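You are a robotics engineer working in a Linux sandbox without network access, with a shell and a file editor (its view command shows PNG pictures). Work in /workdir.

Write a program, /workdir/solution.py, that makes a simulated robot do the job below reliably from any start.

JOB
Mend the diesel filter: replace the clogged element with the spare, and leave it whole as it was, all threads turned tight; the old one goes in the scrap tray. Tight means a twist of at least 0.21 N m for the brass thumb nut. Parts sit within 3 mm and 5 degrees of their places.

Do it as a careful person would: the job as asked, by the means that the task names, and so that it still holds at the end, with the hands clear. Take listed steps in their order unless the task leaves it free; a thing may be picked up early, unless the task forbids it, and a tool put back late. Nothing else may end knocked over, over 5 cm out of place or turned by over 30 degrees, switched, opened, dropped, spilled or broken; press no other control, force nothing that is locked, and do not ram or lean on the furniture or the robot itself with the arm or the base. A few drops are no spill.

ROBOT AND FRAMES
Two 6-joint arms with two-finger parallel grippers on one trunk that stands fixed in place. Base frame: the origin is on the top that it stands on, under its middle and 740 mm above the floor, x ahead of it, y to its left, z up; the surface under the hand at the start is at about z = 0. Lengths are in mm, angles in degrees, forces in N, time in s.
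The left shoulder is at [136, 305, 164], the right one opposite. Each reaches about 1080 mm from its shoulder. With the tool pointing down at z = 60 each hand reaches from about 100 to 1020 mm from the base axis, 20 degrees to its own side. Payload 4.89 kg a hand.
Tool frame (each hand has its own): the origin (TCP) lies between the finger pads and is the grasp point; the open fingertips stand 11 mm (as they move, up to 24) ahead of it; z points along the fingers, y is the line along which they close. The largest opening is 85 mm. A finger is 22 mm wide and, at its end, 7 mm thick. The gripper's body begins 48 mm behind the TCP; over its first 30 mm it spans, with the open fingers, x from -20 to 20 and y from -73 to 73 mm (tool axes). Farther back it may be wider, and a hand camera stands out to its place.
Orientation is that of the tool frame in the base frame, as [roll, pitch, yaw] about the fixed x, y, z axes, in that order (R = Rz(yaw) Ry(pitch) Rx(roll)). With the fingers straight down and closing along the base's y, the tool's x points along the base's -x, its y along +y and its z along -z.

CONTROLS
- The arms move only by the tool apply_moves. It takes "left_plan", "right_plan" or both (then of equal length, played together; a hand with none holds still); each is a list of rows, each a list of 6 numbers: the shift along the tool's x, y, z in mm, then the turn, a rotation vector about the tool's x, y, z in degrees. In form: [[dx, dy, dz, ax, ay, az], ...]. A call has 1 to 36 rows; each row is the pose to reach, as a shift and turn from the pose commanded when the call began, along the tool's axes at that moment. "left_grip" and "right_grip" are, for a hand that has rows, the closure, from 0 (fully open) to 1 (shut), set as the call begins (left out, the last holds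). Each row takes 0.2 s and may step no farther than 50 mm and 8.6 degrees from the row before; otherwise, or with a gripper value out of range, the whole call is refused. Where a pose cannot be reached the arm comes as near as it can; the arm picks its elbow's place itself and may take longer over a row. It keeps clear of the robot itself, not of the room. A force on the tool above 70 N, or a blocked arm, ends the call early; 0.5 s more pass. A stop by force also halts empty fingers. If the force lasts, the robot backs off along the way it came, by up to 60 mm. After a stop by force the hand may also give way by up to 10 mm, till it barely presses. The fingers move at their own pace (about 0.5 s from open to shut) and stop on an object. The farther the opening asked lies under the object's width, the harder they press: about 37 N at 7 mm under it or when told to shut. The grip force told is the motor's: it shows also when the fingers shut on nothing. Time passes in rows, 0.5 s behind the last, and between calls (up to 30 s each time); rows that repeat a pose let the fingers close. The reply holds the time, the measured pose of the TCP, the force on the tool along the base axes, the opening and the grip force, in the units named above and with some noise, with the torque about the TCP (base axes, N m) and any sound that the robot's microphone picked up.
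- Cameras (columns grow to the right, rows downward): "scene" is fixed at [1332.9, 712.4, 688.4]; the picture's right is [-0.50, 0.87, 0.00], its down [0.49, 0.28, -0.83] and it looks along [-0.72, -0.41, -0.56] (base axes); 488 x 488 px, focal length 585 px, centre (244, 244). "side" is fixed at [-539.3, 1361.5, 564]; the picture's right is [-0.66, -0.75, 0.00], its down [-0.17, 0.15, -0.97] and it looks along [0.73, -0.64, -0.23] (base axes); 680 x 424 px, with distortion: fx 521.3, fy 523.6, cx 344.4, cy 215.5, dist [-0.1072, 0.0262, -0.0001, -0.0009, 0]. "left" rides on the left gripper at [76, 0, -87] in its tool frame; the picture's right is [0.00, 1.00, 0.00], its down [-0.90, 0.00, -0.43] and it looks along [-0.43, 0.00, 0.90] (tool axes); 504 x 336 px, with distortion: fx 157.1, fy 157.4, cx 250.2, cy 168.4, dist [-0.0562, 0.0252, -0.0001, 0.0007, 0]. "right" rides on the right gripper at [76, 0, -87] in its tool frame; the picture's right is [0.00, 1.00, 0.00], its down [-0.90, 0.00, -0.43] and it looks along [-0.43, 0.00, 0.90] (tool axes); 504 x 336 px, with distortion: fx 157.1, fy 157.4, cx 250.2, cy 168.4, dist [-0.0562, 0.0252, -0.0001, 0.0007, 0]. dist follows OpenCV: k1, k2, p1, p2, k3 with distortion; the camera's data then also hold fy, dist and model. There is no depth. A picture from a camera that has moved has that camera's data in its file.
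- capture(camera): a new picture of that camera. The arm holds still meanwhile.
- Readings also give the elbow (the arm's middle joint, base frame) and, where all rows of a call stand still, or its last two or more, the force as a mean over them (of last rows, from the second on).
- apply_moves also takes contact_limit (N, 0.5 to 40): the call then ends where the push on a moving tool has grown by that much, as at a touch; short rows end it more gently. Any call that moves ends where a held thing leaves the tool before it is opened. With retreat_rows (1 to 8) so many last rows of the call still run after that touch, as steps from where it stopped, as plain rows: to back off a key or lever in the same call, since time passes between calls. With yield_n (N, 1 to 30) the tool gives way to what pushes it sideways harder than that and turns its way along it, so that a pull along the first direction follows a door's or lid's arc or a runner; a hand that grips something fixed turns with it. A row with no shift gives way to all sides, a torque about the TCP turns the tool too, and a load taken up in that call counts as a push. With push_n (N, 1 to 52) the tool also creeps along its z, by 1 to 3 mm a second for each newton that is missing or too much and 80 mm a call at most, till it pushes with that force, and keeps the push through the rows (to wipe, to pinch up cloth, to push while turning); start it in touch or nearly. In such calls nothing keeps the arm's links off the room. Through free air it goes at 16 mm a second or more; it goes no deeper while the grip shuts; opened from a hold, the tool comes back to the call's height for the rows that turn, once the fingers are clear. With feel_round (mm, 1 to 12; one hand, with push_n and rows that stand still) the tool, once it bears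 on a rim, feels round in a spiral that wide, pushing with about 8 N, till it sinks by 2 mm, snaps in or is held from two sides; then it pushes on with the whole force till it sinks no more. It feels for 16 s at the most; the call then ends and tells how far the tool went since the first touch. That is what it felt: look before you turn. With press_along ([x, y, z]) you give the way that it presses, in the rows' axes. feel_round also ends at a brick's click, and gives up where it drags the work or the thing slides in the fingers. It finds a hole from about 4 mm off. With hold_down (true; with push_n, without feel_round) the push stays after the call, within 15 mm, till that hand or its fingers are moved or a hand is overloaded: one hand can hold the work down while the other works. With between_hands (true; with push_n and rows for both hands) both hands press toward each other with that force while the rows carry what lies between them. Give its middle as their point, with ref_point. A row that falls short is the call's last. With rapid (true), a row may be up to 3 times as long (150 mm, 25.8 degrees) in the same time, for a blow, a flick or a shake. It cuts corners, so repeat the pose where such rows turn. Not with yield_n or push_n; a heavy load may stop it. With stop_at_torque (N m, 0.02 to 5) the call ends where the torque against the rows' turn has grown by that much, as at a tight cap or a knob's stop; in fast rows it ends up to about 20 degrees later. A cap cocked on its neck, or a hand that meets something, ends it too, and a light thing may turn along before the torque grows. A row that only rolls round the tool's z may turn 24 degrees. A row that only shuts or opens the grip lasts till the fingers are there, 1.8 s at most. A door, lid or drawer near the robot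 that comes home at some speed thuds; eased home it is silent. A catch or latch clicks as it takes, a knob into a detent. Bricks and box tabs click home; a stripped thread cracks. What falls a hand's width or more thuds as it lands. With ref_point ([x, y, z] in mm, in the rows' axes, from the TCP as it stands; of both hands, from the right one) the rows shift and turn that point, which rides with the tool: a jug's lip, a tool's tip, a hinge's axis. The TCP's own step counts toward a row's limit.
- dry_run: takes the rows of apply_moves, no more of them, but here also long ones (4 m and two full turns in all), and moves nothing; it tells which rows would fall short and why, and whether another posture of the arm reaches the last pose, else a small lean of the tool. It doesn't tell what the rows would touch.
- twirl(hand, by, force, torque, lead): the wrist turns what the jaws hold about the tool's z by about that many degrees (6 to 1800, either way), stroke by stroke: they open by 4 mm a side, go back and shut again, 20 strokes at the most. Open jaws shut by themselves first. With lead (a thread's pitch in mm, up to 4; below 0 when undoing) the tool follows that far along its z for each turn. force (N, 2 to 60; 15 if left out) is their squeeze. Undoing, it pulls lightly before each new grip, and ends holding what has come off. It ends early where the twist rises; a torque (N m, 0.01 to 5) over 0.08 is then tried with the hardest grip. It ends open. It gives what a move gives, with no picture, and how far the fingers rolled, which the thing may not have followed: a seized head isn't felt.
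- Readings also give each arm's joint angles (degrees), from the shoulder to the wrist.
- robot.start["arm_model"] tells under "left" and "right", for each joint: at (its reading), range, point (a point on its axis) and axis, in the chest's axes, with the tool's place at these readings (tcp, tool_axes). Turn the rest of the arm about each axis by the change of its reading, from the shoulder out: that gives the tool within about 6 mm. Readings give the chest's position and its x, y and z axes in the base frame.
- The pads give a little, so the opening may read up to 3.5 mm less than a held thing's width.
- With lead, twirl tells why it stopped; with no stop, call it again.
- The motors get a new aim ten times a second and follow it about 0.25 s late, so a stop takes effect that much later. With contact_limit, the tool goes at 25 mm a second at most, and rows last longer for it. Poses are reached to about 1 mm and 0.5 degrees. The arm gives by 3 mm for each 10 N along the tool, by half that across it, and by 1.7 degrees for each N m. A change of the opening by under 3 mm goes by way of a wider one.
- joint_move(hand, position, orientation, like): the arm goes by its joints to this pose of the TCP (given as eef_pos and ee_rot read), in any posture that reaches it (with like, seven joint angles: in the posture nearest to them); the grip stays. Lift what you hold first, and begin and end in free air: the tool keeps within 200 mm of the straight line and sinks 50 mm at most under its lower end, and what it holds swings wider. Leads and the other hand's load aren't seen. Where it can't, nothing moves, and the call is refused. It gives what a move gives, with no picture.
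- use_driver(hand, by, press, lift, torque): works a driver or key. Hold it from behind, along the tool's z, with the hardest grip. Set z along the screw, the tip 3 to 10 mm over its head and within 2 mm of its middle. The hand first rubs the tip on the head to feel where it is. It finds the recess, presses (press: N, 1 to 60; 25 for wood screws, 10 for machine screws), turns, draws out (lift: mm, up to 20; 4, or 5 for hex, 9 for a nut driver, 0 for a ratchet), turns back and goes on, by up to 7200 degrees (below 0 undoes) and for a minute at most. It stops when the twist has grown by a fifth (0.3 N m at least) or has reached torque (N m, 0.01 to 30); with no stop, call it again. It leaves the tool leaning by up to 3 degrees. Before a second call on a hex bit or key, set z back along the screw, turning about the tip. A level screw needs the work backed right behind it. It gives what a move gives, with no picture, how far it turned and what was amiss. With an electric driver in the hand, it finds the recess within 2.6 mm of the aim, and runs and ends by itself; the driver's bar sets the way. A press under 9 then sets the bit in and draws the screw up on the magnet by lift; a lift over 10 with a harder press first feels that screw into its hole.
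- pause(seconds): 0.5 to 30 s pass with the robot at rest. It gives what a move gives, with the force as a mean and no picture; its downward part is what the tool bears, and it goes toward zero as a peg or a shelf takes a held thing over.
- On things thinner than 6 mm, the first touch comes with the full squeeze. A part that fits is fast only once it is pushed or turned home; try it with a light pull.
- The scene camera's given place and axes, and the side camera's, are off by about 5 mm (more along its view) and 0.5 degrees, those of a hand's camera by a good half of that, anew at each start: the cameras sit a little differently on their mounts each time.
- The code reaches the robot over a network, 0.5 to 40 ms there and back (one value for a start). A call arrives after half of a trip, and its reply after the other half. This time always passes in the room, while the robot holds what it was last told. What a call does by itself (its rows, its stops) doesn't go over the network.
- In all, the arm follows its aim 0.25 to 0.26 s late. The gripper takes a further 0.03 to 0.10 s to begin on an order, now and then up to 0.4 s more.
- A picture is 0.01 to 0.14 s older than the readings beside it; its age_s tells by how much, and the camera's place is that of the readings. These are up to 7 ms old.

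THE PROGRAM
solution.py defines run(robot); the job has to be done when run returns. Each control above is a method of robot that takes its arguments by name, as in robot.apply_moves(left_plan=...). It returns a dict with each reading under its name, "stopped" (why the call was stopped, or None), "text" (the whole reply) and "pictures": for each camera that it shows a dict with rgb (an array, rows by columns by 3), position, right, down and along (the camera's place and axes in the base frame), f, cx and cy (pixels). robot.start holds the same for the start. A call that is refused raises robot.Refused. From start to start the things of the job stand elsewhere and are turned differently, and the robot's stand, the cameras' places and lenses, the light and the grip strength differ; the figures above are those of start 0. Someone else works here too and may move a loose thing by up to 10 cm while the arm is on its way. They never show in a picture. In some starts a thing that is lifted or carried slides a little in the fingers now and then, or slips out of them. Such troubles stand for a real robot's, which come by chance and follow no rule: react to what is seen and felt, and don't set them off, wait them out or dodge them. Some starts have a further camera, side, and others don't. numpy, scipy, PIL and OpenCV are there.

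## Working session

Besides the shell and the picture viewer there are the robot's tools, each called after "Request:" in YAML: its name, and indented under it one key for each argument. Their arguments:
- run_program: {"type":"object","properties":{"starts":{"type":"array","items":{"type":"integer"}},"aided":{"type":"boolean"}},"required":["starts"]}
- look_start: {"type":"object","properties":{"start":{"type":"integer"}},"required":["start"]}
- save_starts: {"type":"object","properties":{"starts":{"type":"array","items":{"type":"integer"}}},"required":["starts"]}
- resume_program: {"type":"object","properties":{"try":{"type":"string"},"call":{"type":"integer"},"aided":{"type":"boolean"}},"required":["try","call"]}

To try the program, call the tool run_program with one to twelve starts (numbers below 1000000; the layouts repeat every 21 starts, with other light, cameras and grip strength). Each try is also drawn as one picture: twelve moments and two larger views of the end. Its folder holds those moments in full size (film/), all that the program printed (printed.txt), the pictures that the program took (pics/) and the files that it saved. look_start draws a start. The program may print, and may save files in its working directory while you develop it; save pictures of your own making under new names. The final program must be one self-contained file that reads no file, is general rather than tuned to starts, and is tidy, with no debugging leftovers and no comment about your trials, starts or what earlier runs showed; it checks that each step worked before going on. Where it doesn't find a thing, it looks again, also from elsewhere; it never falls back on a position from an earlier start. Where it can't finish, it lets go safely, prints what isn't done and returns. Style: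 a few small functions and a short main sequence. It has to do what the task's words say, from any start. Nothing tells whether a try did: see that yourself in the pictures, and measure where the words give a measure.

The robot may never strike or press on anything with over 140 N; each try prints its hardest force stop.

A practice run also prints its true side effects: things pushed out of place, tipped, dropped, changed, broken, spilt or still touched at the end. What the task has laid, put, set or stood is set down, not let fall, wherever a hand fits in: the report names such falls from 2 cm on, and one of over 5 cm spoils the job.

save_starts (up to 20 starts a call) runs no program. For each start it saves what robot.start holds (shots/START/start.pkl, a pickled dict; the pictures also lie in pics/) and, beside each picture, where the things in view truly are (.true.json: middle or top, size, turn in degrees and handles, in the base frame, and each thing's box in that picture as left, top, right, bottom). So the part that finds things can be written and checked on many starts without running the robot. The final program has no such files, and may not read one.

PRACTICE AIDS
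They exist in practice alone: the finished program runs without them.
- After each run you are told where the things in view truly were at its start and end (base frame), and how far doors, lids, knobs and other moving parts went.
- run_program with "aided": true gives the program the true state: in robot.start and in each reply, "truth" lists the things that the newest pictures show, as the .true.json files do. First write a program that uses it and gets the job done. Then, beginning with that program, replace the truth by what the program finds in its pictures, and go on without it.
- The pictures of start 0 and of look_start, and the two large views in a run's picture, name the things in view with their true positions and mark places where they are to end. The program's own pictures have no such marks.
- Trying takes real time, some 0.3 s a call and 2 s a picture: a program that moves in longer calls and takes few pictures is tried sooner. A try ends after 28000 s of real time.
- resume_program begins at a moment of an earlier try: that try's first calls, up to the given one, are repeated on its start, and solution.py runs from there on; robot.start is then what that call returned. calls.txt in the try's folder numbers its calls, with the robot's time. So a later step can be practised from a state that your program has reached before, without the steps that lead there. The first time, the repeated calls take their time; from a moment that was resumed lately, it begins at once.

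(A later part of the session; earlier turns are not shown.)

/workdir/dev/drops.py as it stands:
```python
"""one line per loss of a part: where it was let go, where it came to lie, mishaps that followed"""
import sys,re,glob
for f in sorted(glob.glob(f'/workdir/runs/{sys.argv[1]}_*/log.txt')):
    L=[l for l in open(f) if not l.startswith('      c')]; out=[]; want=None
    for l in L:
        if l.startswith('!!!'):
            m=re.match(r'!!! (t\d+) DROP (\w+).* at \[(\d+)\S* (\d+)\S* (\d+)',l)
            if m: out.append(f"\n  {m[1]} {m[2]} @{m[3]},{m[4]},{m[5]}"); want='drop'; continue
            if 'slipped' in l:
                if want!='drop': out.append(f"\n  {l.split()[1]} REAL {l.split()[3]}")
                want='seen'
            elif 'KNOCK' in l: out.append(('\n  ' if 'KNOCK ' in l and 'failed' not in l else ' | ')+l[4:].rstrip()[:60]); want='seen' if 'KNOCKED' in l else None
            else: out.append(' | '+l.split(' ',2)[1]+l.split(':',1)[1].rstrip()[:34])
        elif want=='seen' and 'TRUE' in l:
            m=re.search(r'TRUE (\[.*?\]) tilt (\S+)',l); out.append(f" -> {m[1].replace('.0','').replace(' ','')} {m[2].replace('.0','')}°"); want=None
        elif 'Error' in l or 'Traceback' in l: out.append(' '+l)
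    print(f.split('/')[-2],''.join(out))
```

View /tmp/m.png

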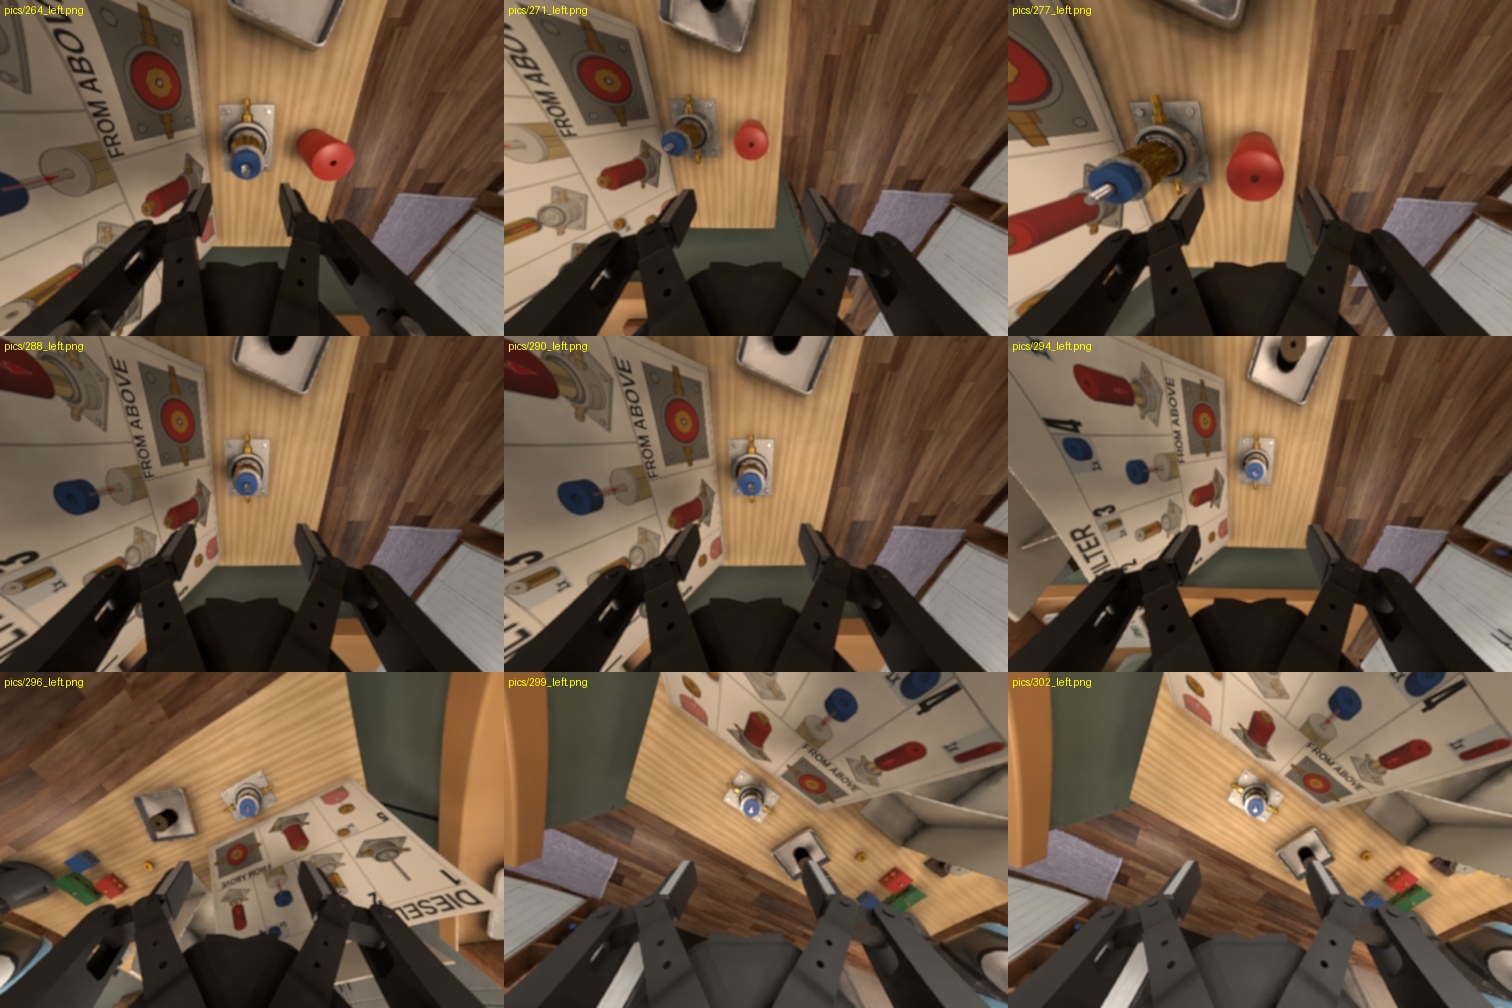

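```bash
cd /workdir && ls runs | sed 's/_.*//' | uniq -c | tr '\n' ';'; echo; for r in $(ls runs | sed 's/_.*//' | uniq); do python3 dev/drops.py $r 2>/dev/null; done | grep -E "^0|cover|spare|clogged" | grep -B1 -E "^  " | grep -v '^--' | cut -c1-170; cat dev/e6.py
```

```text
      1 003;      1 004;      1 005;      1 006;      1 007;      1 008;      1 009;      1 010;     12 011;      4 012;      1 013;      8 014;      1 015;      4 016;      8 017;     12 018;     12 019;     10 020;      4 021;      6 022;      4 023;      4 024;      3 025;      1 026;      1 027;      6 028;      1 029;      1 030;      1 031;      1 032;     11 033;      1 034;      2 035;      1 036;      1 037;      8 038;     11 039;
014_start0  | t268 it is not on its seat
  t276 REAL pressure -> [829,309,115] 90° | t284 the arm fell short | t296 something is in the hand's way | t326 something is in the hand's way | t331 fit pressure ring |
014_start1 
  t142 REAL cover: -> [477,268,41] 0°
  t307 REAL cover: -> [523,357,30] 90° | t312 the arm fell short | t318 the arm fell short | t324 the arm fell short | t330 the arm fell short | t331 fit cover | t331 fit
014_start9 
  t177 REAL clogged -> [830,320,67] 0° | t274 it is not on its seat | t464 it has gone tight above its seat | t480 it has gone tight above its seat
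018_start21 
  t217 cover @673,369,242 -> [669,370,45] 0°
018_start22 
  t323 REAL spare -> [832,462,32] 0°
018_start24 
  t222 REAL cover: -> [826,319,90] 14°
018_start25 
  t269 thumb @559,284,47 | t278 put aside thumb nut | t278 put aside cover | t278 put aside pressure ring | t278 scrap clogged element | t278 fit spare element | t278 fit
018_start26 
  t187 cover @496,371,241 -> [485,373,41] 0°
  t214 cover @485,372,136 -> [485,372,41] 0°
018_start27 
  t335 spare @830,320,186 -> [829,321,67] 0°
018_start29 
  t249 REAL cover: -> [459,296,41] 0°
018_start30 
  t239 cover @829,320,221 -> [830,320,76] 0°
019_start34 
  t146 cover @636,372,239 -> [631,374,45] 0°
019_start35 
  t146 cover @630,375,239 -> [683,373,34] 90°
  t279 spare @845,338,224 -> [898,420,32] 180°
  t426 cover @577,393,239 -> [-39,145,-710] 90° | t465 it is nowhere to be seen | t497 it is nowhere to be seen | t531 it is nowhere to be seen | t564 it is nowhere to be
019_start37 
  t287 spare @911,417,147 -> [898,430,32] 0°
019_start38 
  t148 cover @609,378,240 -> [532,424,30] 90°
  t290 clogged @831,320,206 -> [830,320,67] 0°
  t310 clogged @753,343,224 -> [769,328,46] 70° | t388 it is not where it seems to be | t437 it is not where it seems to be | t470 the fingers have met something on | t48
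019_start39 
  t363 clogged @724,325,222
  t451 REAL spare
  t558 REAL cover: | t599 it is nowhere to be seen | t633 it is nowhere to be seen | t675 it is nowhere to be seen | t724 it is nowhere to be seen | t758 it is nowhere to
019_start40 
  t294 spare @907,428,97 -> [902,437,32] 0°
019_start41 
  t392 cover @694,357,241 -> [378,306,-710] 90° | t428 it is nowhere to be seen | t461 it is nowhere to be seen | t487 it is nowhere to be seen | t523 it is nowhere to be
019_start42 
  t148 cover @622,385,239 -> [27,1081,-710] 90° | t185 it is nowhere to be seen | t219 it is nowhere to be seen | t252 it is nowhere to be seen | t285 it is nowhere to be
019_start43 
  t300 clogged @639,323,174 -> [640,324,36] 0°
019_start44 
  t516 cover @773,335,239 -> [725,350,42] 114° | t579 it is not where it seems to be | t621 it is not where it seems to be | t678 it is not where it seems to be
  t709 cover @465,409,215 -> [-176,962,-710] 90° | t755 it is nowhere to be seen | t789 it is nowhere to be seen | t822 it is nowhere to be seen | t862 it is nowhere to b
020_start45 
  t669 REAL spare -> [943,327,22] 90° | t698 the fingers have met something on | t730 the fingers have met something on | t761 the fingers have met something on | t793 th
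020_start46 
  t126 thumb @757,309,133 -> [326,358,16] 90° | t177 the fingers have met something on | t196 the fingers have met something on | t216 the fingers have met something on |
020_start47 
  t193 REAL cover: -> [830,320,91] 8°
  t232 pressure @782,331,154 -> [914,472,16] 90° | t264 it is nowhere to be seen | t292 it is nowhere to be seen | t320 it is nowhere to be seen | t348 it is nowhere to b
020_start48 
  t125 thumb @794,328,178 -> [-170,-428,-724] 90° | t187 stopped in row 3 (left hand): the | t202 the arm fell short | t204 the arm fell short | t257 it is nowhere to be 
020_start50 
  t246 spare @965,396,92 -> [968,397,32] 0°
  t282 spare @854,338,214 -> [1004,328,22] 90°
020_start52 
  t343 clogged @632,348,103 -> [638,353,36] 0°
020_start53 
  t371 cover @854,396,206 -> [853,398,41] 0°
  t434 cover @847,424,126 -> [813,1394,-710] 90° | t474 it is nowhere to be seen | t509 it is nowhere to be seen | t538 it is nowhere to be seen | t572 it is nowhere to b
020_start57 
  t148 cover @623,300,121 -> [552,267,30] 90°
  t184 cover @515,296,90 -> [521,264,30] 90°
  t281 clogged @701,358,106 -> [699,365,36] 0°
022_start63 
  t221 KNOCK spare element plate to [830.0 388.5 0.0] 10 | t288 KNOCKED -> [832,385,22] 90° | t324 the fingers have met something on | t341 the fingers have met something
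022_start66 
  t220 KNOCK spare element far to [1005.0 440.0 0.0] 80 | t300 KNOCKED -> [1013,438,22] 90° | t357 the fingers have met something on
  t488 KNOCK cover outside to [527.5 355.0 0.0] 84 | t543 KNOCKED -> [527,354,29] 90°
022_start69 
  t236 KNOCK spare element farslant to [985.0 400.0 0.0] 130 | t302 KNOCKED -> [990,406,22] 90°
022_start85 
  t480 KNOCK cover edge to [470.0 470.0 0.0] 15 | t535 KNOCKED -> [465,485,30] 90°
022_start89 
  t236 KNOCK spare element outside to [544.2 417.9 0.0] 84 | t296 KNOCK failed: it has not come to rest where it should | t305 KNOCKED -> [477,412,21] 90°
  t565 KNOCK cover far to [1005.0 440.0 0.0] 80 | t618 KNOCKED -> [1002,438,29] 90°
022_start98 
  t224 KNOCK spare element beyond to [923.5 325.0 0.0] 90 | t281 KNOCK failed: it has not come to rest where it should | t294 KNOCKED -> [600,269,21] 90°
  t545 KNOCK cover cabin to [348.5 280.0 0.0] 90 | t600 KNOCKED -> [365,284,29] 90°
023_start84 
  t298 KNOCK cover plate to [830.0 397.0 0.0] 10 | t356 KNOCKED -> [830,399,30] 90° | t450 it has met something short of the
  t477 REAL cover: -> [837,443,41] 180°
  t652 REAL cover: -> [548,354,30] 90° | t727 it has met something short of the | t764 it has met something short of the | t804 it has met something short of the | t844 i
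023_start87 
  t220 KNOCK spare element beyond to [933.0 325.0 0.0] 90 | t315 KNOCKED -> [960,326,22] 90°
023_start90 
  t227 KNOCK spare element outside to [561.8 400.3 0.0] 78 | t304 KNOCKED -> [545,403,22] 90°
024_start106 
  t306 KNOCK cover edge to [470.0 470.0 0.0] 15 | t362 KNOCKED -> [464,485,29] 90°
024_start119 
  t304 KNOCK cover leaflet to [470.0 249.0 0.0] 8 | t357 KNOCKED -> [468,265,29] 90°
024_start84 
  t210 REAL clogged -> [830,320,67] 0°
  t312 KNOCK cover plate to [830.0 397.0 0.0] 10 | t366 KNOCKED -> [832,388,29] 90°
025_start105 
  t310 KNOCK invert cover | t369 KNOCKED -> [520,412,41] 180°
025_start108 
  t303 KNOCK invert cover | t364 KNOCKED -> [859,434,30] 90° | t418 it has met something short of the
025_start111 
  t318 KNOCK invert cover | t377 KNOCKED -> [466,426,41] 180°
028_start130 
  t204 cover @827,435,155 -> [827,436,41] 0°
  t340 clogged @662,382,63 -> [662,382,36] 0°
  t552 cover @826,436,169 -> [824,436,41] 0°
028_start133 
  t409 cover @825,435,140 -> [455,281,113] 90°
028_start135 
  t214 clogged @680,354,213 -> [677,354,36] 0°
  t353 cover @831,319,162 -> [830,320,76] 0°
028_start137 
  t214 clogged @765,329,212 -> [752,374,24] 95°
028_start139 
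  t299 spare @1020,356,127 -> [1030,368,32] 0°
038_start140 
  t273 spare @878,385,215 -> [865,436,22] 90°
  t319 spare @793,420,143 -> [796,415,103] 89° | t454 it is nowhere to be seen | t518 it is nowhere to be seen | t586 it is nowhere to be seen | t651 it is nowhere to be 
038_start141 
  t309 clogged @690,364,116 -> [691,365,36] 0°
  t497 cover @577,397,225 -> [530,405,30] 90°
  t570 cover @764,339,228 -> [501,352,29] 90°
038_start142 
  t209 cover @814,424,92 -> [814,424,41] 0°
  t244 cover @815,423,74 -> [814,424,41] 0°
038_start145 
  t356 cover @830,320,216 -> [830,320,91] 9°
038_start146 
  t161 cover @825,436,193 -> [825,436,41] 0°
  t260 clogged @610,347,66 -> [610,348,36] 0°
  t322 spare @937,365,212 -> [943,374,32] 0°
038_start152 
  t200 cover @826,435,151 -> [832,421,41] 0°

# experiment: let go of the load at random rows of free moves, to practise the recovery
import random
_P, _SKIP_SCREW = 0.05, True
_apply = _Robot.apply_moves
_rng, _count = [None], {}
def _apply2(s, **k):
    a = _B[0].arm
    if _rng[0] is None: _rng[0] = random.Random(hash(tuple(np.round(s.start['pictures']['scene']['position'], 1))) + _SALT)
    rows = np.array(k['left_plan']); free = a.load and set(k) <= {'left_plan', 'contact_limit'} and np.abs(rows[:, :3]).max() > 25
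    if free and _count.get(a.load.name, 0) < 2 and a.position[2] > 25:
        for i in range(1, len(rows)):
            if _rng[0].random() < _P * (0.25 if 'contact_limit' in k else 1):
                _count[a.load.name] = _count.get(a.load.name, 0) + 1; r = _apply(s, **dict(k, left_plan=rows[:i].tolist()))
                if r['stopped']: return r
                step = rows[i] - rows[i - 1]
                _print(f"!!! t{_C[0]:.0f} DROP {a.load.name} at {_r(np.array(r['left_eef_pos']))} {_r(np.array(a.heading))}", file=_log)
                _apply(s, left_plan=[step.tolist()], left_grip=1 - (a.gap + 12) / 85)
                r = _apply(s, left_plan=[[0] * 6] * 3, left_grip=1 - (2 * a.load.radius - 13) / 85)
                return dict(r, stopped='the held thing has left the tool')
    return _apply(s, **k)
_Robot.apply_moves = _apply2
_spy(None, 'feel_top')
if _SKIP_SCREW:
    def screw_down(bench, part): fit(bench, part)
_SALT = 7
```

Request:
run_program:
  starts: [2030,2031,2032,2033,2034,2035,2036,2037,2038,2039,2040,2041]

```text
start 2030: the program ran to its end; ended at 476 s after 336 calls; force stops 0; side effects: none; picture: runs/040_start2030/film.png
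truly, at the start (base frame, mm): spare middle [894.0, 406.0, 32.0], turned 158.0 degrees; filter cover middle [830.0, 320.0, 76.0], turned -180.0 degrees; brass thumb nut middle [830.0, 320.0, 124.0], turned -180.0 degrees; scrap tray top [671.0, 380.0, 4.0], turned -7.0 degrees; blue cabin middle [290.0, 390.0, 17.0], turned -90.0 degrees; model boat leaflet middle [469.0, -20.0, 133.0], turned -90.0 degrees; red cabin middle [290.0, 280.0, 21.0], turned -90.0 degrees; cabin roof middle [322.0, -20.0, 21.0], turned -90.0 degrees; scrap tray middle [671.0, 380.0, 15.0], turned 173.0 degrees; model hull middle [205.0, -20.0, 26.0], turned -90.0 degrees
truly, at the end (base frame, mm): spare middle [830.0, 321.0, 67.0], turned 159.0 degrees; filter cover middle [830.0, 320.0, 76.0], turned 180.0 degrees; brass thumb nut middle [830.0, 320.0, 123.0], turned 75.0 degrees; clogged element middle [674.0, 378.0, 36.0], turned 180.0 degrees; scrap tray top [671.0, 380.0, 4.0], turned -7.0 degrees; diesel filter leaflet middle [851.0, 139.0, 133.0], turned 178.0 degrees; model boat leaflet middle [469.0, -20.0, 133.0], turned -90.0 degrees; scrap tray middle [671.0, 380.0, 15.0], turned 173.0 degrees; cabin roof middle [322.0, -20.0, 21.0], turned -90.0 degrees; model hull middle [205.0, -20.0, 26.0], turned -90.0 degrees
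The thumb nut is on its seat and tight at 0.42 N m.

start 2031: the program ran to its end; ended at 695 s after 494 calls; force stops 0; side effects: none; picture: runs/040_start2031/film.png
truly, at the start (base frame, mm): spare middle [859.0, 431.0, 32.0], turned -94.0 degrees; filter cover middle [830.0, 320.0, 76.0], turned -180.0 degrees; brass thumb nut middle [830.0, 320.0, 124.0], turned -180.0 degrees; scrap tray top [686.0, 367.0, 4.0], turned 8.0 degrees; model boat leaflet middle [469.0, -20.0, 133.0], turned -90.0 degrees; cabin roof middle [322.0, -20.0, 21.0], turned -90.0 degrees; model hull middle [205.0, -20.0, 26.0], turned -90.0 degrees; blue cabin middle [290.0, 390.0, 17.0], turned -90.0 degrees; scrap tray middle [686.0, 367.0, 15.0], turned -172.0 degrees; red cabin middle [290.0, 280.0, 21.0], turned -90.0 degrees
truly, at the end (base frame, mm): spare middle [831.0, 320.0, 67.0], turned -95.0 degrees; filter cover middle [830.0, 320.0, 76.0], turned -150.0 degrees; brass thumb nut middle [830.0, 320.0, 123.0], turned 82.0 degrees; clogged element middle [684.0, 372.0, 36.0], turned -180.0 degrees; scrap tray top [686.0, 367.0, 4.0], turned 8.0 degrees; diesel filter leaflet middle [810.0, 134.0, 133.0], turned -178.0 degrees; model boat leaflet middle [469.0, -20.0, 133.0], turned -90.0 degrees; scrap tray middle [686.0, 367.0, 15.0], turned -172.0 degrees; cabin roof middle [322.0, -20.0, 21.0], turned -90.0 degrees; model hull middle [205.0, -20.0, 26.0], turned -90.0 degrees; red cabin middle [290.0, 280.0, 21.0], turned -90.0 degrees
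fit cover: it slipped out of the fingers
fit cover: it slipped out of the fingers
The thumb nut is on its seat and tight at 0.40 N m.

start 2032: the program ran to its end; ended at 486 s after 340 calls; force stops 0; side effects: none; picture: runs/040_start2032/film.png
truly, at the start (base frame, mm): spare middle [912.0, 416.0, 32.0], turned 147.0 degrees; filter cover middle [830.0, 320.0, 76.0], turned -180.0 degrees; brass thumb nut middle [830.0, 320.0, 124.0], turned -180.0 degrees; scrap tray top [673.0, 383.0, 4.0], turned -19.0 degrees; model boat leaflet middle [469.0, -20.0, 133.0], turned -90.0 degrees; cabin roof middle [322.0, -20.0, 21.0], turned -90.0 degrees; blue cabin middle [290.0, 390.0, 17.0], turned -90.0 degrees
truly, at the end (base frame, mm): spare middle [831.0, 320.0, 67.0], turned 147.0 degrees; filter cover middle [830.0, 321.0, 76.0], turned 180.0 degrees; brass thumb nut middle [830.0, 320.0, 123.0], turned 74.0 degrees; clogged element middle [677.0, 386.0, 36.0], turned 179.0 degrees; scrap tray top [673.0, 383.0, 4.0], turned -19.0 degrees; diesel filter leaflet middle [820.0, 144.0, 133.0], turned -180.0 degrees; model boat leaflet middle [469.0, -20.0, 133.0], turned -90.0 degrees; scrap tray middle [673.0, 383.0, 15.0], turned 161.0 degrees; cabin roof middle [322.0, -20.0, 21.0], turned -90.0 degrees
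truly, parts that move: nutcracker lever turns from 0 (shut) to 76 (open) degrees: -0 at the start, -0 to -0 on the way, -0 at the end
The thumb nut is on its seat and tight at 0.45 N m.

start 2033: the program ran to its end; ended at 529 s after 369 calls; force stops 0; side effects: none; picture: runs/040_start2033/film.png
truly, at the start (base frame, mm): spare middle [953.0, 277.0, 32.0], turned 83.0 degrees; filter cover middle [830.0, 320.0, 76.0], turned -180.0 degrees; brass thumb nut middle [830.0, 320.0, 124.0], turned -180.0 degrees; scrap tray top [680.0, 366.0, 4.0], turned -29.0 degrees; model boat leaflet middle [469.0, -20.0, 133.0], turned -90.0 degrees; fuse box leaflet middle [820.0, -81.0, 133.0], turned 0.0 degrees; large orange fuse middle [624.0, -265.0, 23.0], turned -90.0 degrees; blue cabin middle [290.0, 390.0, 17.0], turned -90.0 degrees; cabin roof middle [322.0, -20.0, 21.0], turned -90.0 degrees; large blue fuse middle [624.0, -305.0, 23.0], turned -90.0 degrees; roof rest middle [322.0, -20.0, 6.0], turned -90.0 degrees; black relay middle [570.0, -320.0, 26.0], turned 0.0 degrees; diesel filter leaflet middle [840.0, 131.0, 133.0], turned 180.0 degrees; red cabin middle [290.0, 280.0, 21.0], turned -90.0 degrees; fuse stand middle [598.0, -365.0, 9.0], turned 0.0 degrees
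truly, at the end (base frame, mm): spare middle [829.0, 320.0, 67.0], turned 102.0 degrees; filter cover middle [830.0, 321.0, 76.0], turned -180.0 degrees; brass thumb nut middle [830.0, 320.0, 123.0], turned 74.0 degrees; clogged element middle [680.0, 365.0, 36.0], turned -180.0 degrees; scrap tray top [680.0, 366.0, 4.0], turned -29.0 degrees; model boat leaflet middle [469.0, -20.0, 133.0], turned -90.0 degrees; diesel filter leaflet middle [840.0, 131.0, 133.0], turned 180.0 degrees; scrap tray middle [680.0, 366.0, 15.0], turned 151.0 degrees; fuse box leaflet middle [820.0, -81.0, 133.0], turned 0.0 degrees; large orange fuse middle [624.0, -265.0, 23.0], turned -90.0 degrees; cabin roof middle [322.0, -20.0, 21.0], turned -90.0 degrees; large blue fuse middle [624.0, -305.0, 23.0], turned -90.0 degrees; roof rest middle [322.0, -20.0, 6.0], turned -90.0 degrees; black relay middle [570.0, -320.0, 26.0], turned 0.0 degrees; fuse stand middle [598.0, -365.0, 9.0], turned 0.0 degrees
truly, parts that move: nutcracker lever turns from 0 (shut) to 76 (open) degrees: -0 at the start, -0 to -0 on the way, -0 at the end
fit spare element: it slipped out of the fingers
The thumb nut is on its seat and tight at 0.43 N m.

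start 2034: the program ran to its end; ended at 479 s after 327 calls; force stops 0; side effects: none; picture: runs/040_start2034/film.png
truly, at the start (base frame, mm): spare middle [842.0, 442.0, 32.0], turned 116.0 degrees; filter cover middle [830.0, 320.0, 76.0], turned -180.0 degrees; brass thumb nut middle [830.0, 320.0, 124.0], turned -180.0 degrees; scrap tray top [625.0, 338.0, 4.0], turned -19.0 degrees; model boat leaflet middle [469.0, -20.0, 133.0], turned -90.0 degrees; blue cabin middle [290.0, 390.0, 17.0], turned -90.0 degrees; cabin roof middle [322.0, -20.0, 21.0], turned -90.0 degrees; scrap tray middle [625.0, 338.0, 15.0], turned 161.0 degrees; red cabin middle [290.0, 280.0, 21.0], turned -90.0 degrees
truly, at the end (base frame, mm): spare middle [830.0, 320.0, 67.0], turned 116.0 degrees; filter cover middle [831.0, 320.0, 76.0], turned 179.0 degrees; brass thumb nut middle [830.0, 320.0, 123.0], turned 74.0 degrees; clogged element middle [622.0, 344.0, 36.0], turned -179.0 degrees; scrap tray top [625.0, 338.0, 4.0], turned -19.0 degrees; diesel filter leaflet middle [835.0, 136.0, 133.0], turned 179.0 degrees; model boat leaflet middle [469.0, -20.0, 133.0], turned -90.0 degrees; scrap tray middle [625.0, 338.0, 15.0], turned 161.0 degrees; cabin roof middle [322.0, -20.0, 21.0], turned -90.0 degrees
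The thumb nut is on its seat and tight at 0.42 N m.

start 2035: the program ran to its end; ended at 481 s after 326 calls; force stops 0; side effects: none; picture: runs/040_start2035/film.png
truly, at the start (base frame, mm): spare middle [908.0, 428.0, 32.0], turned -100.0 degrees; filter cover middle [830.0, 320.0, 76.0], turned -180.0 degrees; brass thumb nut middle [830.0, 320.0, 124.0], turned -180.0 degrees; scrap tray top [676.0, 387.0, 4.0], turned -24.0 degrees; model boat leaflet middle [469.0, -20.0, 133.0], turned -90.0 degrees; blue cabin middle [290.0, 390.0, 17.0], turned -90.0 degrees; scrap tray middle [676.0, 387.0, 15.0], turned 156.0 degrees; red cabin middle [290.0, 280.0, 21.0], turned -90.0 degrees; cabin roof middle [322.0, -20.0, 21.0], turned -90.0 degrees; roof rest middle [322.0, -20.0, 6.0], turned -90.0 degrees
truly, at the end (base frame, mm): spare middle [830.0, 321.0, 67.0], turned -100.0 degrees; filter cover middle [830.0, 321.0, 76.0], turned 166.0 degrees; brass thumb nut middle [830.0, 320.0, 123.0], turned 76.0 degrees; clogged element middle [678.0, 385.0, 36.0], turned -180.0 degrees; scrap tray top [676.0, 387.0, 4.0], turned -24.0 degrees; diesel filter leaflet middle [857.0, 142.0, 133.0], turned 179.0 degrees; model boat leaflet middle [469.0, -20.0, 133.0], turned -90.0 degrees; scrap tray middle [676.0, 387.0, 15.0], turned 156.0 degrees; cabin roof middle [322.0, -20.0, 21.0], turned -90.0 degrees; roof rest middle [322.0, -20.0, 6.0], turned -90.0 degrees
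truly, parts that move: nutcracker lever turns from 0 (shut) to 76 (open) degrees: -0 at the start, -0 to -0 on the way, -0 at the end
The thumb nut is on its seat and tight at 0.35 N m.

start 2036: the program ran to its end; ended at 491 s after 354 calls; force stops 0; side effects: none; picture: runs/040_start2036/film.png
truly, at the start (base frame, mm): spare middle [996.0, 389.0, 32.0], turned 56.0 degrees; filter cover middle [830.0, 320.0, 76.0], turned -180.0 degrees; brass thumb nut middle [830.0, 320.0, 124.0], turned -180.0 degrees; scrap tray top [613.0, 348.0, 4.0], turned 5.0 degrees; model boat leaflet middle [469.0, -20.0, 133.0], turned -90.0 degrees; blue cabin middle [290.0, 390.0, 17.0], turned -90.0 degrees; cabin roof middle [322.0, -20.0, 21.0], turned -90.0 degrees; red cabin middle [290.0, 280.0, 21.0], turned -90.0 degrees; scrap tray middle [613.0, 348.0, 15.0], turned -175.0 degrees; roof rest middle [322.0, -20.0, 6.0], turned -90.0 degrees
truly, at the end (base frame, mm): spare middle [830.0, 321.0, 67.0], turned 56.0 degrees; filter cover middle [830.0, 319.0, 76.0], turned -180.0 degrees; brass thumb nut middle [830.0, 320.0, 123.0], turned 75.0 degrees; clogged element middle [611.0, 350.0, 36.0], turned 180.0 degrees; scrap tray top [613.0, 348.0, 4.0], turned 5.0 degrees; diesel filter leaflet middle [840.0, 131.0, 133.0], turned 180.0 degrees; model boat leaflet middle [469.0, -20.0, 133.0], turned -90.0 degrees; scrap tray middle [613.0, 348.0, 15.0], turned -175.0 degrees; cabin roof middle [322.0, -20.0, 21.0], turned -90.0 degrees; roof rest middle [322.0, -20.0, 6.0], turned -90.0 degrees
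truly, parts that move: nutcracker lever turns from 0 (shut) to 76 (open) degrees: -0 at the start, -0 to -0 on the way, -0 at the end; kitchen scale tare button slides from 0 (shut) to 2 (open) mm: -0 at the start, -0 to -0 on the way, -0 at the end; candle drawer slides from 0 (shut) to 335 (open) mm: 0 at the start, 0 to 0 on the way, 0 at the end
The thumb nut is on its seat and tight at 0.35 N m.

start 2037: the program ran to its end; ended at 552 s after 406 calls; force stops 0; side effects: none; picture: runs/040_start2037/film.png
truly, at the start (base frame, mm): spare middle [940.0, 355.0, 32.0], turned 54.0 degrees; filter cover middle [830.0, 320.0, 76.0], turned -180.0 degrees; brass thumb nut middle [830.0, 320.0, 124.0], turned -180.0 degrees; scrap tray top [694.0, 372.0, 4.0], turned -7.0 degrees; model boat leaflet middle [469.0, -20.0, 133.0], turned -90.0 degrees; scrap tray middle [694.0, 372.0, 15.0], turned 173.0 degrees; blue cabin middle [290.0, 390.0, 17.0], turned -90.0 degrees; cabin roof middle [322.0, -20.0, 21.0], turned -90.0 degrees; roof rest middle [322.0, -20.0, 6.0], turned -90.0 degrees
truly, at the end (base frame, mm): spare middle [830.0, 319.0, 67.0], turned 54.0 degrees; filter cover middle [830.0, 319.0, 76.0], turned -180.0 degrees; brass thumb nut middle [830.0, 320.0, 123.0], turned 77.0 degrees; clogged element middle [689.0, 373.0, 36.0], turned 180.0 degrees; scrap tray top [694.0, 372.0, 4.0], turned -7.0 degrees; diesel filter leaflet middle [831.0, 143.0, 133.0], turned 180.0 degrees; model boat leaflet middle [469.0, -20.0, 133.0], turned -90.0 degrees; scrap tray middle [694.0, 372.0, 15.0], turned 173.0 degrees; cabin roof middle [322.0, -20.0, 21.0], turned -90.0 degrees; roof rest middle [322.0, -20.0, 6.0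], turned -90.0 degrees
truly, parts that move: nutcracker lever turns from 0 (shut) to 76 (open) degrees: -0 at the start, -0 to -0 on the way, -0 at the end
screw_down thumb nut: it slipped out of the fingers
The thumb nut is on its seat and tight at 0.44 N m.

start 2038: the program ran to its end; ended at 499 s after 351 calls; force stops 0; side effects: none; picture: runs/040_start2038/film.png
truly, at the start (base frame, mm): spare middle [769.0, 415.0, 32.0], turned -41.0 degrees; filter cover middle [830.0, 320.0, 76.0], turned -180.0 degrees; brass thumb nut middle [830.0, 320.0, 124.0], turned -180.0 degrees; scrap tray top [639.0, 328.0, 4.0], turned -16.0 degrees; model boat leaflet middle [469.0, -20.0, 133.0], turned -90.0 degrees; cabin roof middle [322.0, -20.0, 21.0], turned -90.0 degrees; roof rest middle [322.0, -20.0, 6.0], turned -90.0 degrees; model hull middle [205.0, -20.0, 26.0], turned -90.0 degrees; scrap tray middle [639.0, 328.0, 15.0], turned 164.0 degrees; red cabin middle [290.0, 280.0, 21.0], turned -90.0 degrees
truly, at the end (base frame, mm): spare middle [830.0, 320.0, 67.0], turned -41.0 degrees; filter cover middle [831.0, 320.0, 76.0], turned 179.0 degrees; brass thumb nut middle [830.0, 320.0, 123.0], turned 76.0 degrees; clogged element middle [639.0, 329.0, 36.0], turned -179.0 degrees; scrap tray top [639.0, 328.0, 4.0], turned -16.0 degrees; model boat leaflet middle [469.0, -20.0, 133.0], turned -90.0 degrees; diesel filter leaflet middle [848.0, 134.0, 133.0], turned -180.0 degrees; cabin roof middle [322.0, -20.0, 21.0], turned -90.0 degrees; scrap tray middle [639.0, 328.0, 15.0], turned 164.0 degrees; model hull middle [205.0, -20.0, 26.0], turned -90.0 degrees; red cabin middle [290.0, 280.0, 21.0], turned -90.0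 degrees
The thumb nut is on its seat and tight at 0.41 N m.

start 2039: the program ran to its end; ended at 473 s after 331 calls; force stops 0; side effects: none; picture: runs/040_start2039/film.png
truly, at the start (base frame, mm): spare middle [827.0, 450.0, 32.0], turned -113.0 degrees; filter cover middle [830.0, 320.0, 76.0], turned -180.0 degrees; brass thumb nut middle [830.0, 320.0, 124.0], turned -180.0 degrees; scrap tray top [619.0, 379.0, 4.0], turned -28.0 degrees; model boat leaflet middle [469.0, -20.0, 133.0], turned -90.0 degrees; blue cabin middle [290.0, 390.0, 17.0], turned -90.0 degrees; cabin roof middle [322.0, -20.0, 21.0], turned -90.0 degrees; scrap tray middle [619.0, 379.0, 15.0], turned 152.0 degrees; red cabin middle [290.0, 280.0, 21.0], turned -90.0 degrees; roof rest middle [322.0, -20.0, 6.0], turned -90.0 degrees
truly, at the end (base frame, mm): spare middle [830.0, 319.0, 67.0], turned -113.0 degrees; filter cover middle [831.0, 319.0, 76.0], turned -180.0 degrees; brass thumb nut middle [830.0, 320.0, 123.0], turned 74.0 degrees; clogged element middle [618.0, 376.0, 36.0], turned 180.0 degrees; scrap tray top [619.0, 379.0, 4.0], turned -28.0 degrees; diesel filter leaflet middle [860.0, 135.0, 133.0], turned -179.0 degrees; model boat leaflet middle [469.0, -20.0, 133.0], turned -90.0 degrees; scrap tray middle [619.0, 379.0, 15.0], turned 152.0 degrees; cabin roof middle [322.0, -20.0, 21.0], turned -90.0 degrees; roof rest middle [322.0, -20.0, 6.0], turned -90.0 degrees
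truly, parts that move: nutcracker lever turns from 0 (shut) to 76 (open) degrees: -0 at the start, -0 to -0 on the way, -0 at the end
The thumb nut is on its seat and tight at 0.36 N m.

start 2040: the program ran to its end; ended at 486 s after 330 calls; force stops 0; side effects: none; picture: runs/040_start2040/film.png
truly, at the start (base frame, mm): spare middle [947.0, 318.0, 32.0], turned 99.0 degrees; filter cover middle [830.0, 320.0, 76.0], turned -180.0 degrees; brass thumb nut middle [830.0, 320.0, 124.0], turned -180.0 degrees; scrap tray top [626.0, 345.0, 4.0], turned -5.0 degrees; model boat leaflet middle [469.0, -20.0, 133.0], turned -90.0 degrees; blue cabin middle [290.0, 390.0, 17.0], turned -90.0 degrees; scrap tray middle [626.0, 345.0, 15.0], turned 175.0 degrees; cabin roof middle [322.0, -20.0, 21.0], turned -90.0 degrees; red cabin middle [290.0, 280.0, 21.0], turned -90.0 degrees; roof rest middle [322.0, -20.0, 6.0], turned -90.0 degrees
truly, at the end (base frame, mm): spare middle [830.0, 320.0, 67.0], turned 129.0 degrees; filter cover middle [830.0, 320.0, 76.0], turned -180.0 degrees; brass thumb nut middle [830.0, 320.0, 123.0], turned 74.0 degrees; clogged element middle [622.0, 338.0, 36.0], turned -180.0 degrees; scrap tray top [626.0, 345.0, 4.0], turned -5.0 degrees; diesel filter leaflet middle [844.0, 132.0, 133.0], turned -180.0 degrees; model boat leaflet middle [469.0, -20.0, 133.0], turned -90.0 degrees; scrap tray middle [626.0, 345.0, 15.0], turned 175.0 degrees; cabin roof middle [322.0, -20.0, 21.0], turned -90.0 degrees; roof rest middle [322.0, -20.0, 6.0], turned -90.0 degrees
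truly, parts that move: nutcracker lever turns from 0 (shut) to 76 (open) degrees: -0 at the start, -0 to -0 on the way, -0 at the end
The thumb nut is on its seat and tight at 0.38 N m.

start 2041: the program ran to its end; ended at 490 s after 350 calls; force stops 0; side effects: none; picture: runs/040_start2041/film.png
truly, at the start (base frame, mm): spare middle [947.0, 404.0, 32.0], turned 32.0 degrees; filter cover middle [830.0, 320.0, 76.0], turned -180.0 degrees; brass thumb nut middle [830.0, 320.0, 124.0], turned -180.0 degrees; scrap tray top [661.0, 384.0, 4.0], turned -34.0 degrees; model boat leaflet middle [469.0, -20.0, 133.0], turned -90.0 degrees; fuse box leaflet middle [820.0, -81.0, 133.0], turned 0.0 degrees; large orange fuse middle [624.0, -265.0, 23.0], turned -90.0 degrees; cabin roof middle [322.0, -20.0, 21.0], turned -90.0 degrees; roof rest middle [322.0, -20.0, 6.0], turned -90.0 degrees; large blue fuse middle [624.0, -305.0, 23.0], turned -90.0 degrees; black relay middle [570.0, -320.0, 26.0], turned 0.0 degrees
truly, at the end (base frame, mm): spare middle [829.0, 321.0, 67.0], turned 32.0 degrees; filter cover middle [830.0, 320.0, 76.0], turned 180.0 degrees; brass thumb nut middle [830.0, 320.0, 123.0], turned 74.0 degrees; clogged element middle [661.0, 384.0, 36.0], turned 180.0 degrees; scrap tray top [661.0, 384.0, 4.0], turned -34.0 degrees; diesel filter leaflet middle [851.0, 147.0, 133.0], turned 179.0 degrees; model boat leaflet middle [469.0, -20.0, 133.0], turned -90.0 degrees; scrap tray middle [661.0, 384.0, 15.0], turned 146.0 degrees; fuse box leaflet middle [820.0, -81.0, 133.0], turned 0.0 degrees; large orange fuse middle [624.0, -265.0, 23.0], turned -90.0 degrees; cabin roof middle [322.0, -20.0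, 21.0], turned -90.0 degrees; roof rest middle [322.0, -20.0, 6.0], turned -90.0 degrees; large blue fuse middle [624.0, -305.0, 23.0], turned -90.0 degrees; black relay middle [570.0, -320.0, 26.0], turned 0.0 degrees
truly, parts that move: nutcracker lever turns from 0 (shut) to 76 (open) degrees: -0 at the start, -0 to -0 on the way, -0 at the end
The thumb nut is on its seat and tight at 0.44 N m.
```

View /workdir/runs/040_start2031/film.png

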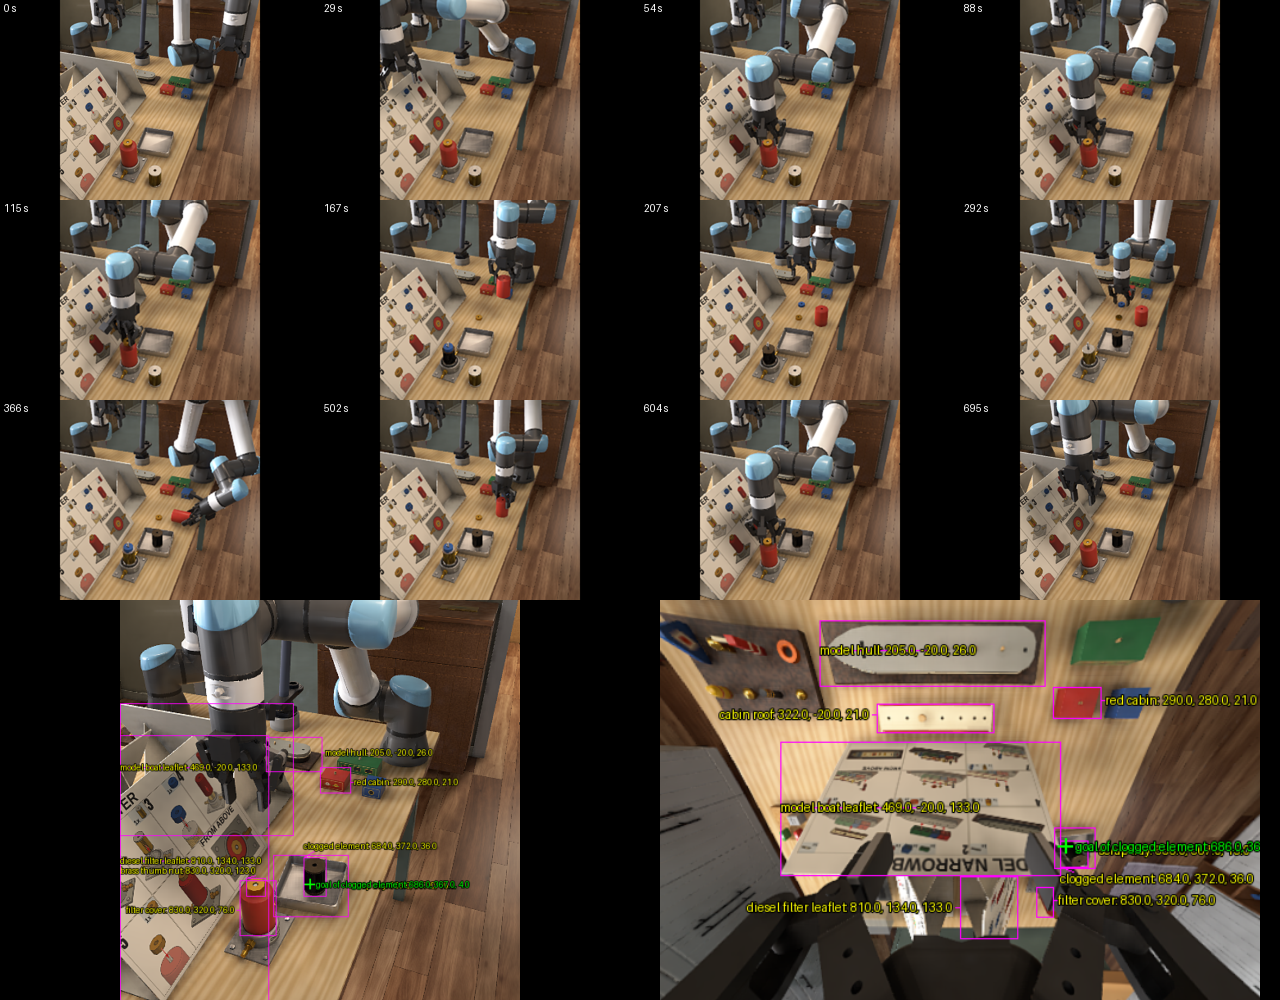

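```bash
cd /workdir && tail -32 runs/040_start2031/calls.txt | tr '\n' ';'; echo; cat dev/restore.py; cat dev/e10.py; cat dev/mk.sh; f=$(ls runs/033_start1008/log.txt 2>/dev/null || ls runs/02[0-4]*/log.txt | head -1); echo $f; grep -h "Tz" $(ls runs/018_start2[1-3]/log.txt | head -1) | tail -18 | cut -c1-170
```

```text
463 653.1 s apply_moves;464 660.3 s apply_moves;465 661.2 s apply_moves;466 664.8 s apply_moves;467 665.7 s apply_moves;468 671.7 s apply_moves;469 672.7 s apply_moves;470 674.2 s apply_moves;471 675.0 s apply_moves;472 675.7 s apply_moves;473 676.8 s apply_moves;474 677.6 s apply_moves;475 678.3 s apply_moves;476 679.0 s apply_moves;477 679.8 s apply_moves;478 680.5 s apply_moves;479 681.3 s apply_moves;480 682.0 s apply_moves;481 682.7 s apply_moves;482 683.5 s apply_moves;483 684.8 s apply_moves;484 685.6 s apply_moves;485 686.9 s apply_moves;486 686.9 s capture;487 687.9 s apply_moves;488 688.6 s apply_moves;489 690.8 s apply_moves;490 691.5 s apply_moves;491 692.4 s apply_moves;492 693.2 s apply_moves;493 694.1 s apply_moves;494 695.0 s apply_moves;

def restore(robot, d, n):
    """development: a Bench as it was at picture n of an earlier try"""
    load = lambda n: pickle.load(open(f'/workdir/runs/{d}/{n:03d}.pkl', 'rb'))
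    if 'arm_model' not in robot.start:
        robot.start.update({'arm_model': {'left': {'point': [[60, 420, 0]]}}, 'chest position': [0, 0, 164]})
    b = Bench(robot); st = load(n)['state']; parts = {p.name: p for p in (NUT, COVER, RING, CLOGGED, SPARE)}
    for k, v in st.items(): setattr(b, k, {parts[a]: q for a, q in v.items()} if k in ('places', 'axes') else v)
    b.room, b.skyline = pickle.load(open(f'/workdir/runs/{d}/chart.pkl', 'rb'))
    b.earlier = [View(load(k)['pic'], b.wood, b.mount) for k in range(3, 9)]
    return b
_spy(None, 'feel_top')
def _run(robot):
    b = restore(robot, '035_start1013', 33); a = b.arm
    b.places = {NUT: np.array([465, 318, 9.8]), CLOGGED: np.array([628, 409, 36.]), COVER: np.array([770, 436, 29.])}
    b.axes = {NUT: UP, CLOGGED: UP}; b.unsure.add(COVER)
    a.load, a.width = COVER, 58; best = None
    view = b.look()
    for t in (-45, 45):
        axis = np.array([np.sin(np.radians(t)), 0, -np.cos(np.radians(t))]); hold = (np.array([0, 0, 8.]) - 22 * axis, axis)
        s, c = find_slide(view, a, hold)
        if best is None or s > best[0]: best = s, slid(hold, c * [1, 0, 1, 1])
    b.hold = best[1]; print('hold', best, a.heading)
    if a.position[2] < 100:
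        carry(b, a.aim, (75, -48)); print(a.position, a.heading); carry(b, a.aim, (-60, -50)); print(a.position, a.heading)
    persist(b, free_hand); print(persist(b, fit, COVER)); persist(b, withdraw)
#!/bin/bash
# mk.sh [extra files]: main + logging wrapper -> solution.py
cd /workdir; cat dev/main.py dev/wrap.py "$@" > solution.py; (cd /tmp; python -B -c "import sys; sys.path.insert(0,'/workdir'); import solution") && echo built
runs/020_start45/log.txt
      c343 t469.4 n10 [-281.1 28.1 0.0 0.0 0.2 0.0]  at [831.4 320.1 178.7] F[0.3 0.6 -0.8] Tz 0.0 gap 31.5/33.3  
      c345 t470.2 n1 [0.2 -0.0 0.0 -0.0 0.0 -0.0]  at [831.4 320.1 179.1] F[0.4 -0.7 -1.1] Tz 0.01 gap 31.5/33.0  
      c346 t471.6 n4 [-0.1 -0.0 18.7 0.0 0.0 0.0] {'contact_limit': 4} at [830.2 320.4 161.9] F[-0.6 -0.6 -0.6] Tz 0.03 gap 31.5/32.5  
      c347 t472.3 n1 [0.3 0.0 1.1 0.0 0.0 0.0]  at [830.3 320.4 160.5] F[0.0 -0.9 -0.8] Tz 0.02 gap 31.5/32.9  
      c348 t473.1 n1 [0.4 0.0 0.1 0.0 0.0 0.0]  at [830.3 320.4 160.6] F[-0.4 0.8 -0.2] Tz 0.0 gap 31.5/32.6  
      c349 t473.8 n1 [0.4 0.0 0.1 0.0 0.0 0.0]  at [829.3 319.5 160.3] F[-0.6 -0.5 0.1] Tz -0.02 gap 31.5/33.1  
      c350 t475.3 n7 [-0.0 -0.0 13.9 0.0 0.0 0.0] {'contact_limit': 3} at [829.2 320.5 154.5] F[1.1 -0.6 -1.4] Tz 0.01 gap 31.5/32.6 stopped in row 5 (left hand): the for
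      c351 t479.7 n2 [0.0 0.0 0.0 0.0 0.0 0.0] {'push_n': 6, 'feel_round': 4} at [829.7 319.9 151.0] F[-1.1 -0.7 -0.4] Tz -0.01 gap 31.5/32.7 stopped in row 2 (left hand)
      c352 t480.6 n1 [0.0 0.0 0.0 0.0 0.0 0.0] {'left_grip': 0.371764705882353} at [829.7 319.9 151.0] F[0.8 0.1 0.4] Tz 0.0 gap 53.5/0.0  
      c353 t481.4 n1 [0.4 0.1 -29.0 0.1 -0.5 -0.2]  at [829.3 321.0 180.1] F[0.0 1.6 -0.1] Tz 0.02 gap 53.5/0.0  
      c354 t482.1 n1 [-0.1 0.6 -0.0 -0.0 -0.2 -0.0]  at [829.5 321.1 180.1] F[0.9 0.7 -0.5] Tz 0.03 gap 53.5/0.1  
      c356 t483.1 n1 [0.0 0.0 0.0 0.0 0.0 0.0] {'left_grip': 0.7294117647058824} at [829.5 321.1 180.1] F[-0.1 -0.4 -0.2] Tz -0.02 gap 22.6/0.0  
      c357 t484.8 n7 [0.0 -0.0 30.0 -0.0 -0.0 0.0] {'contact_limit': 3} at [829.9 320.9 162.5] F[-0.3 -0.1 1.2] Tz 0.0 gap 22.6/0.3 stopped in row 6 (left hand): the forc
      c358 t485.6 n1 [0.0 -0.0 -10.0 0.0 -0.1 -0.2]  at [829.5 320.8 172.2] F[-0.9 0.1 -0.7] Tz 0.03 gap 22.6/0.0  
      c359 t486.5 n1 [0.0 0.0 0.0 0.0 0.0 0.0] {'left_grip': 0.47529411764705876} at [829.5 320.8 172.3] F[-0.1 0.4 0.4] Tz 0.0 gap 44.8/0.1  
      c360 t487.3 n1 [-0.0 0.0 -7.5 0.0 0.0 0.0]  at [829.6 320.4 180.1] F[0.1 -0.1 -0.5] Tz 0.02 gap 44.8/0.1  
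      c361 t488.2 n2 [-0.0 0.0 -60.0 0.0 0.0 0.0]  at [829.6 320.9 239.4] F[1.0 0.0 0.8] Tz 0.0 gap 44.8/0.0  
      c362 t489.2 n2 [-0.0 0.0 -80.0 0.0 0.0 0.0]  at [829.3 319.9 319.0] F[0.7 0.4 -1.1] Tz 0.0 gap 44.8/0.0  
```

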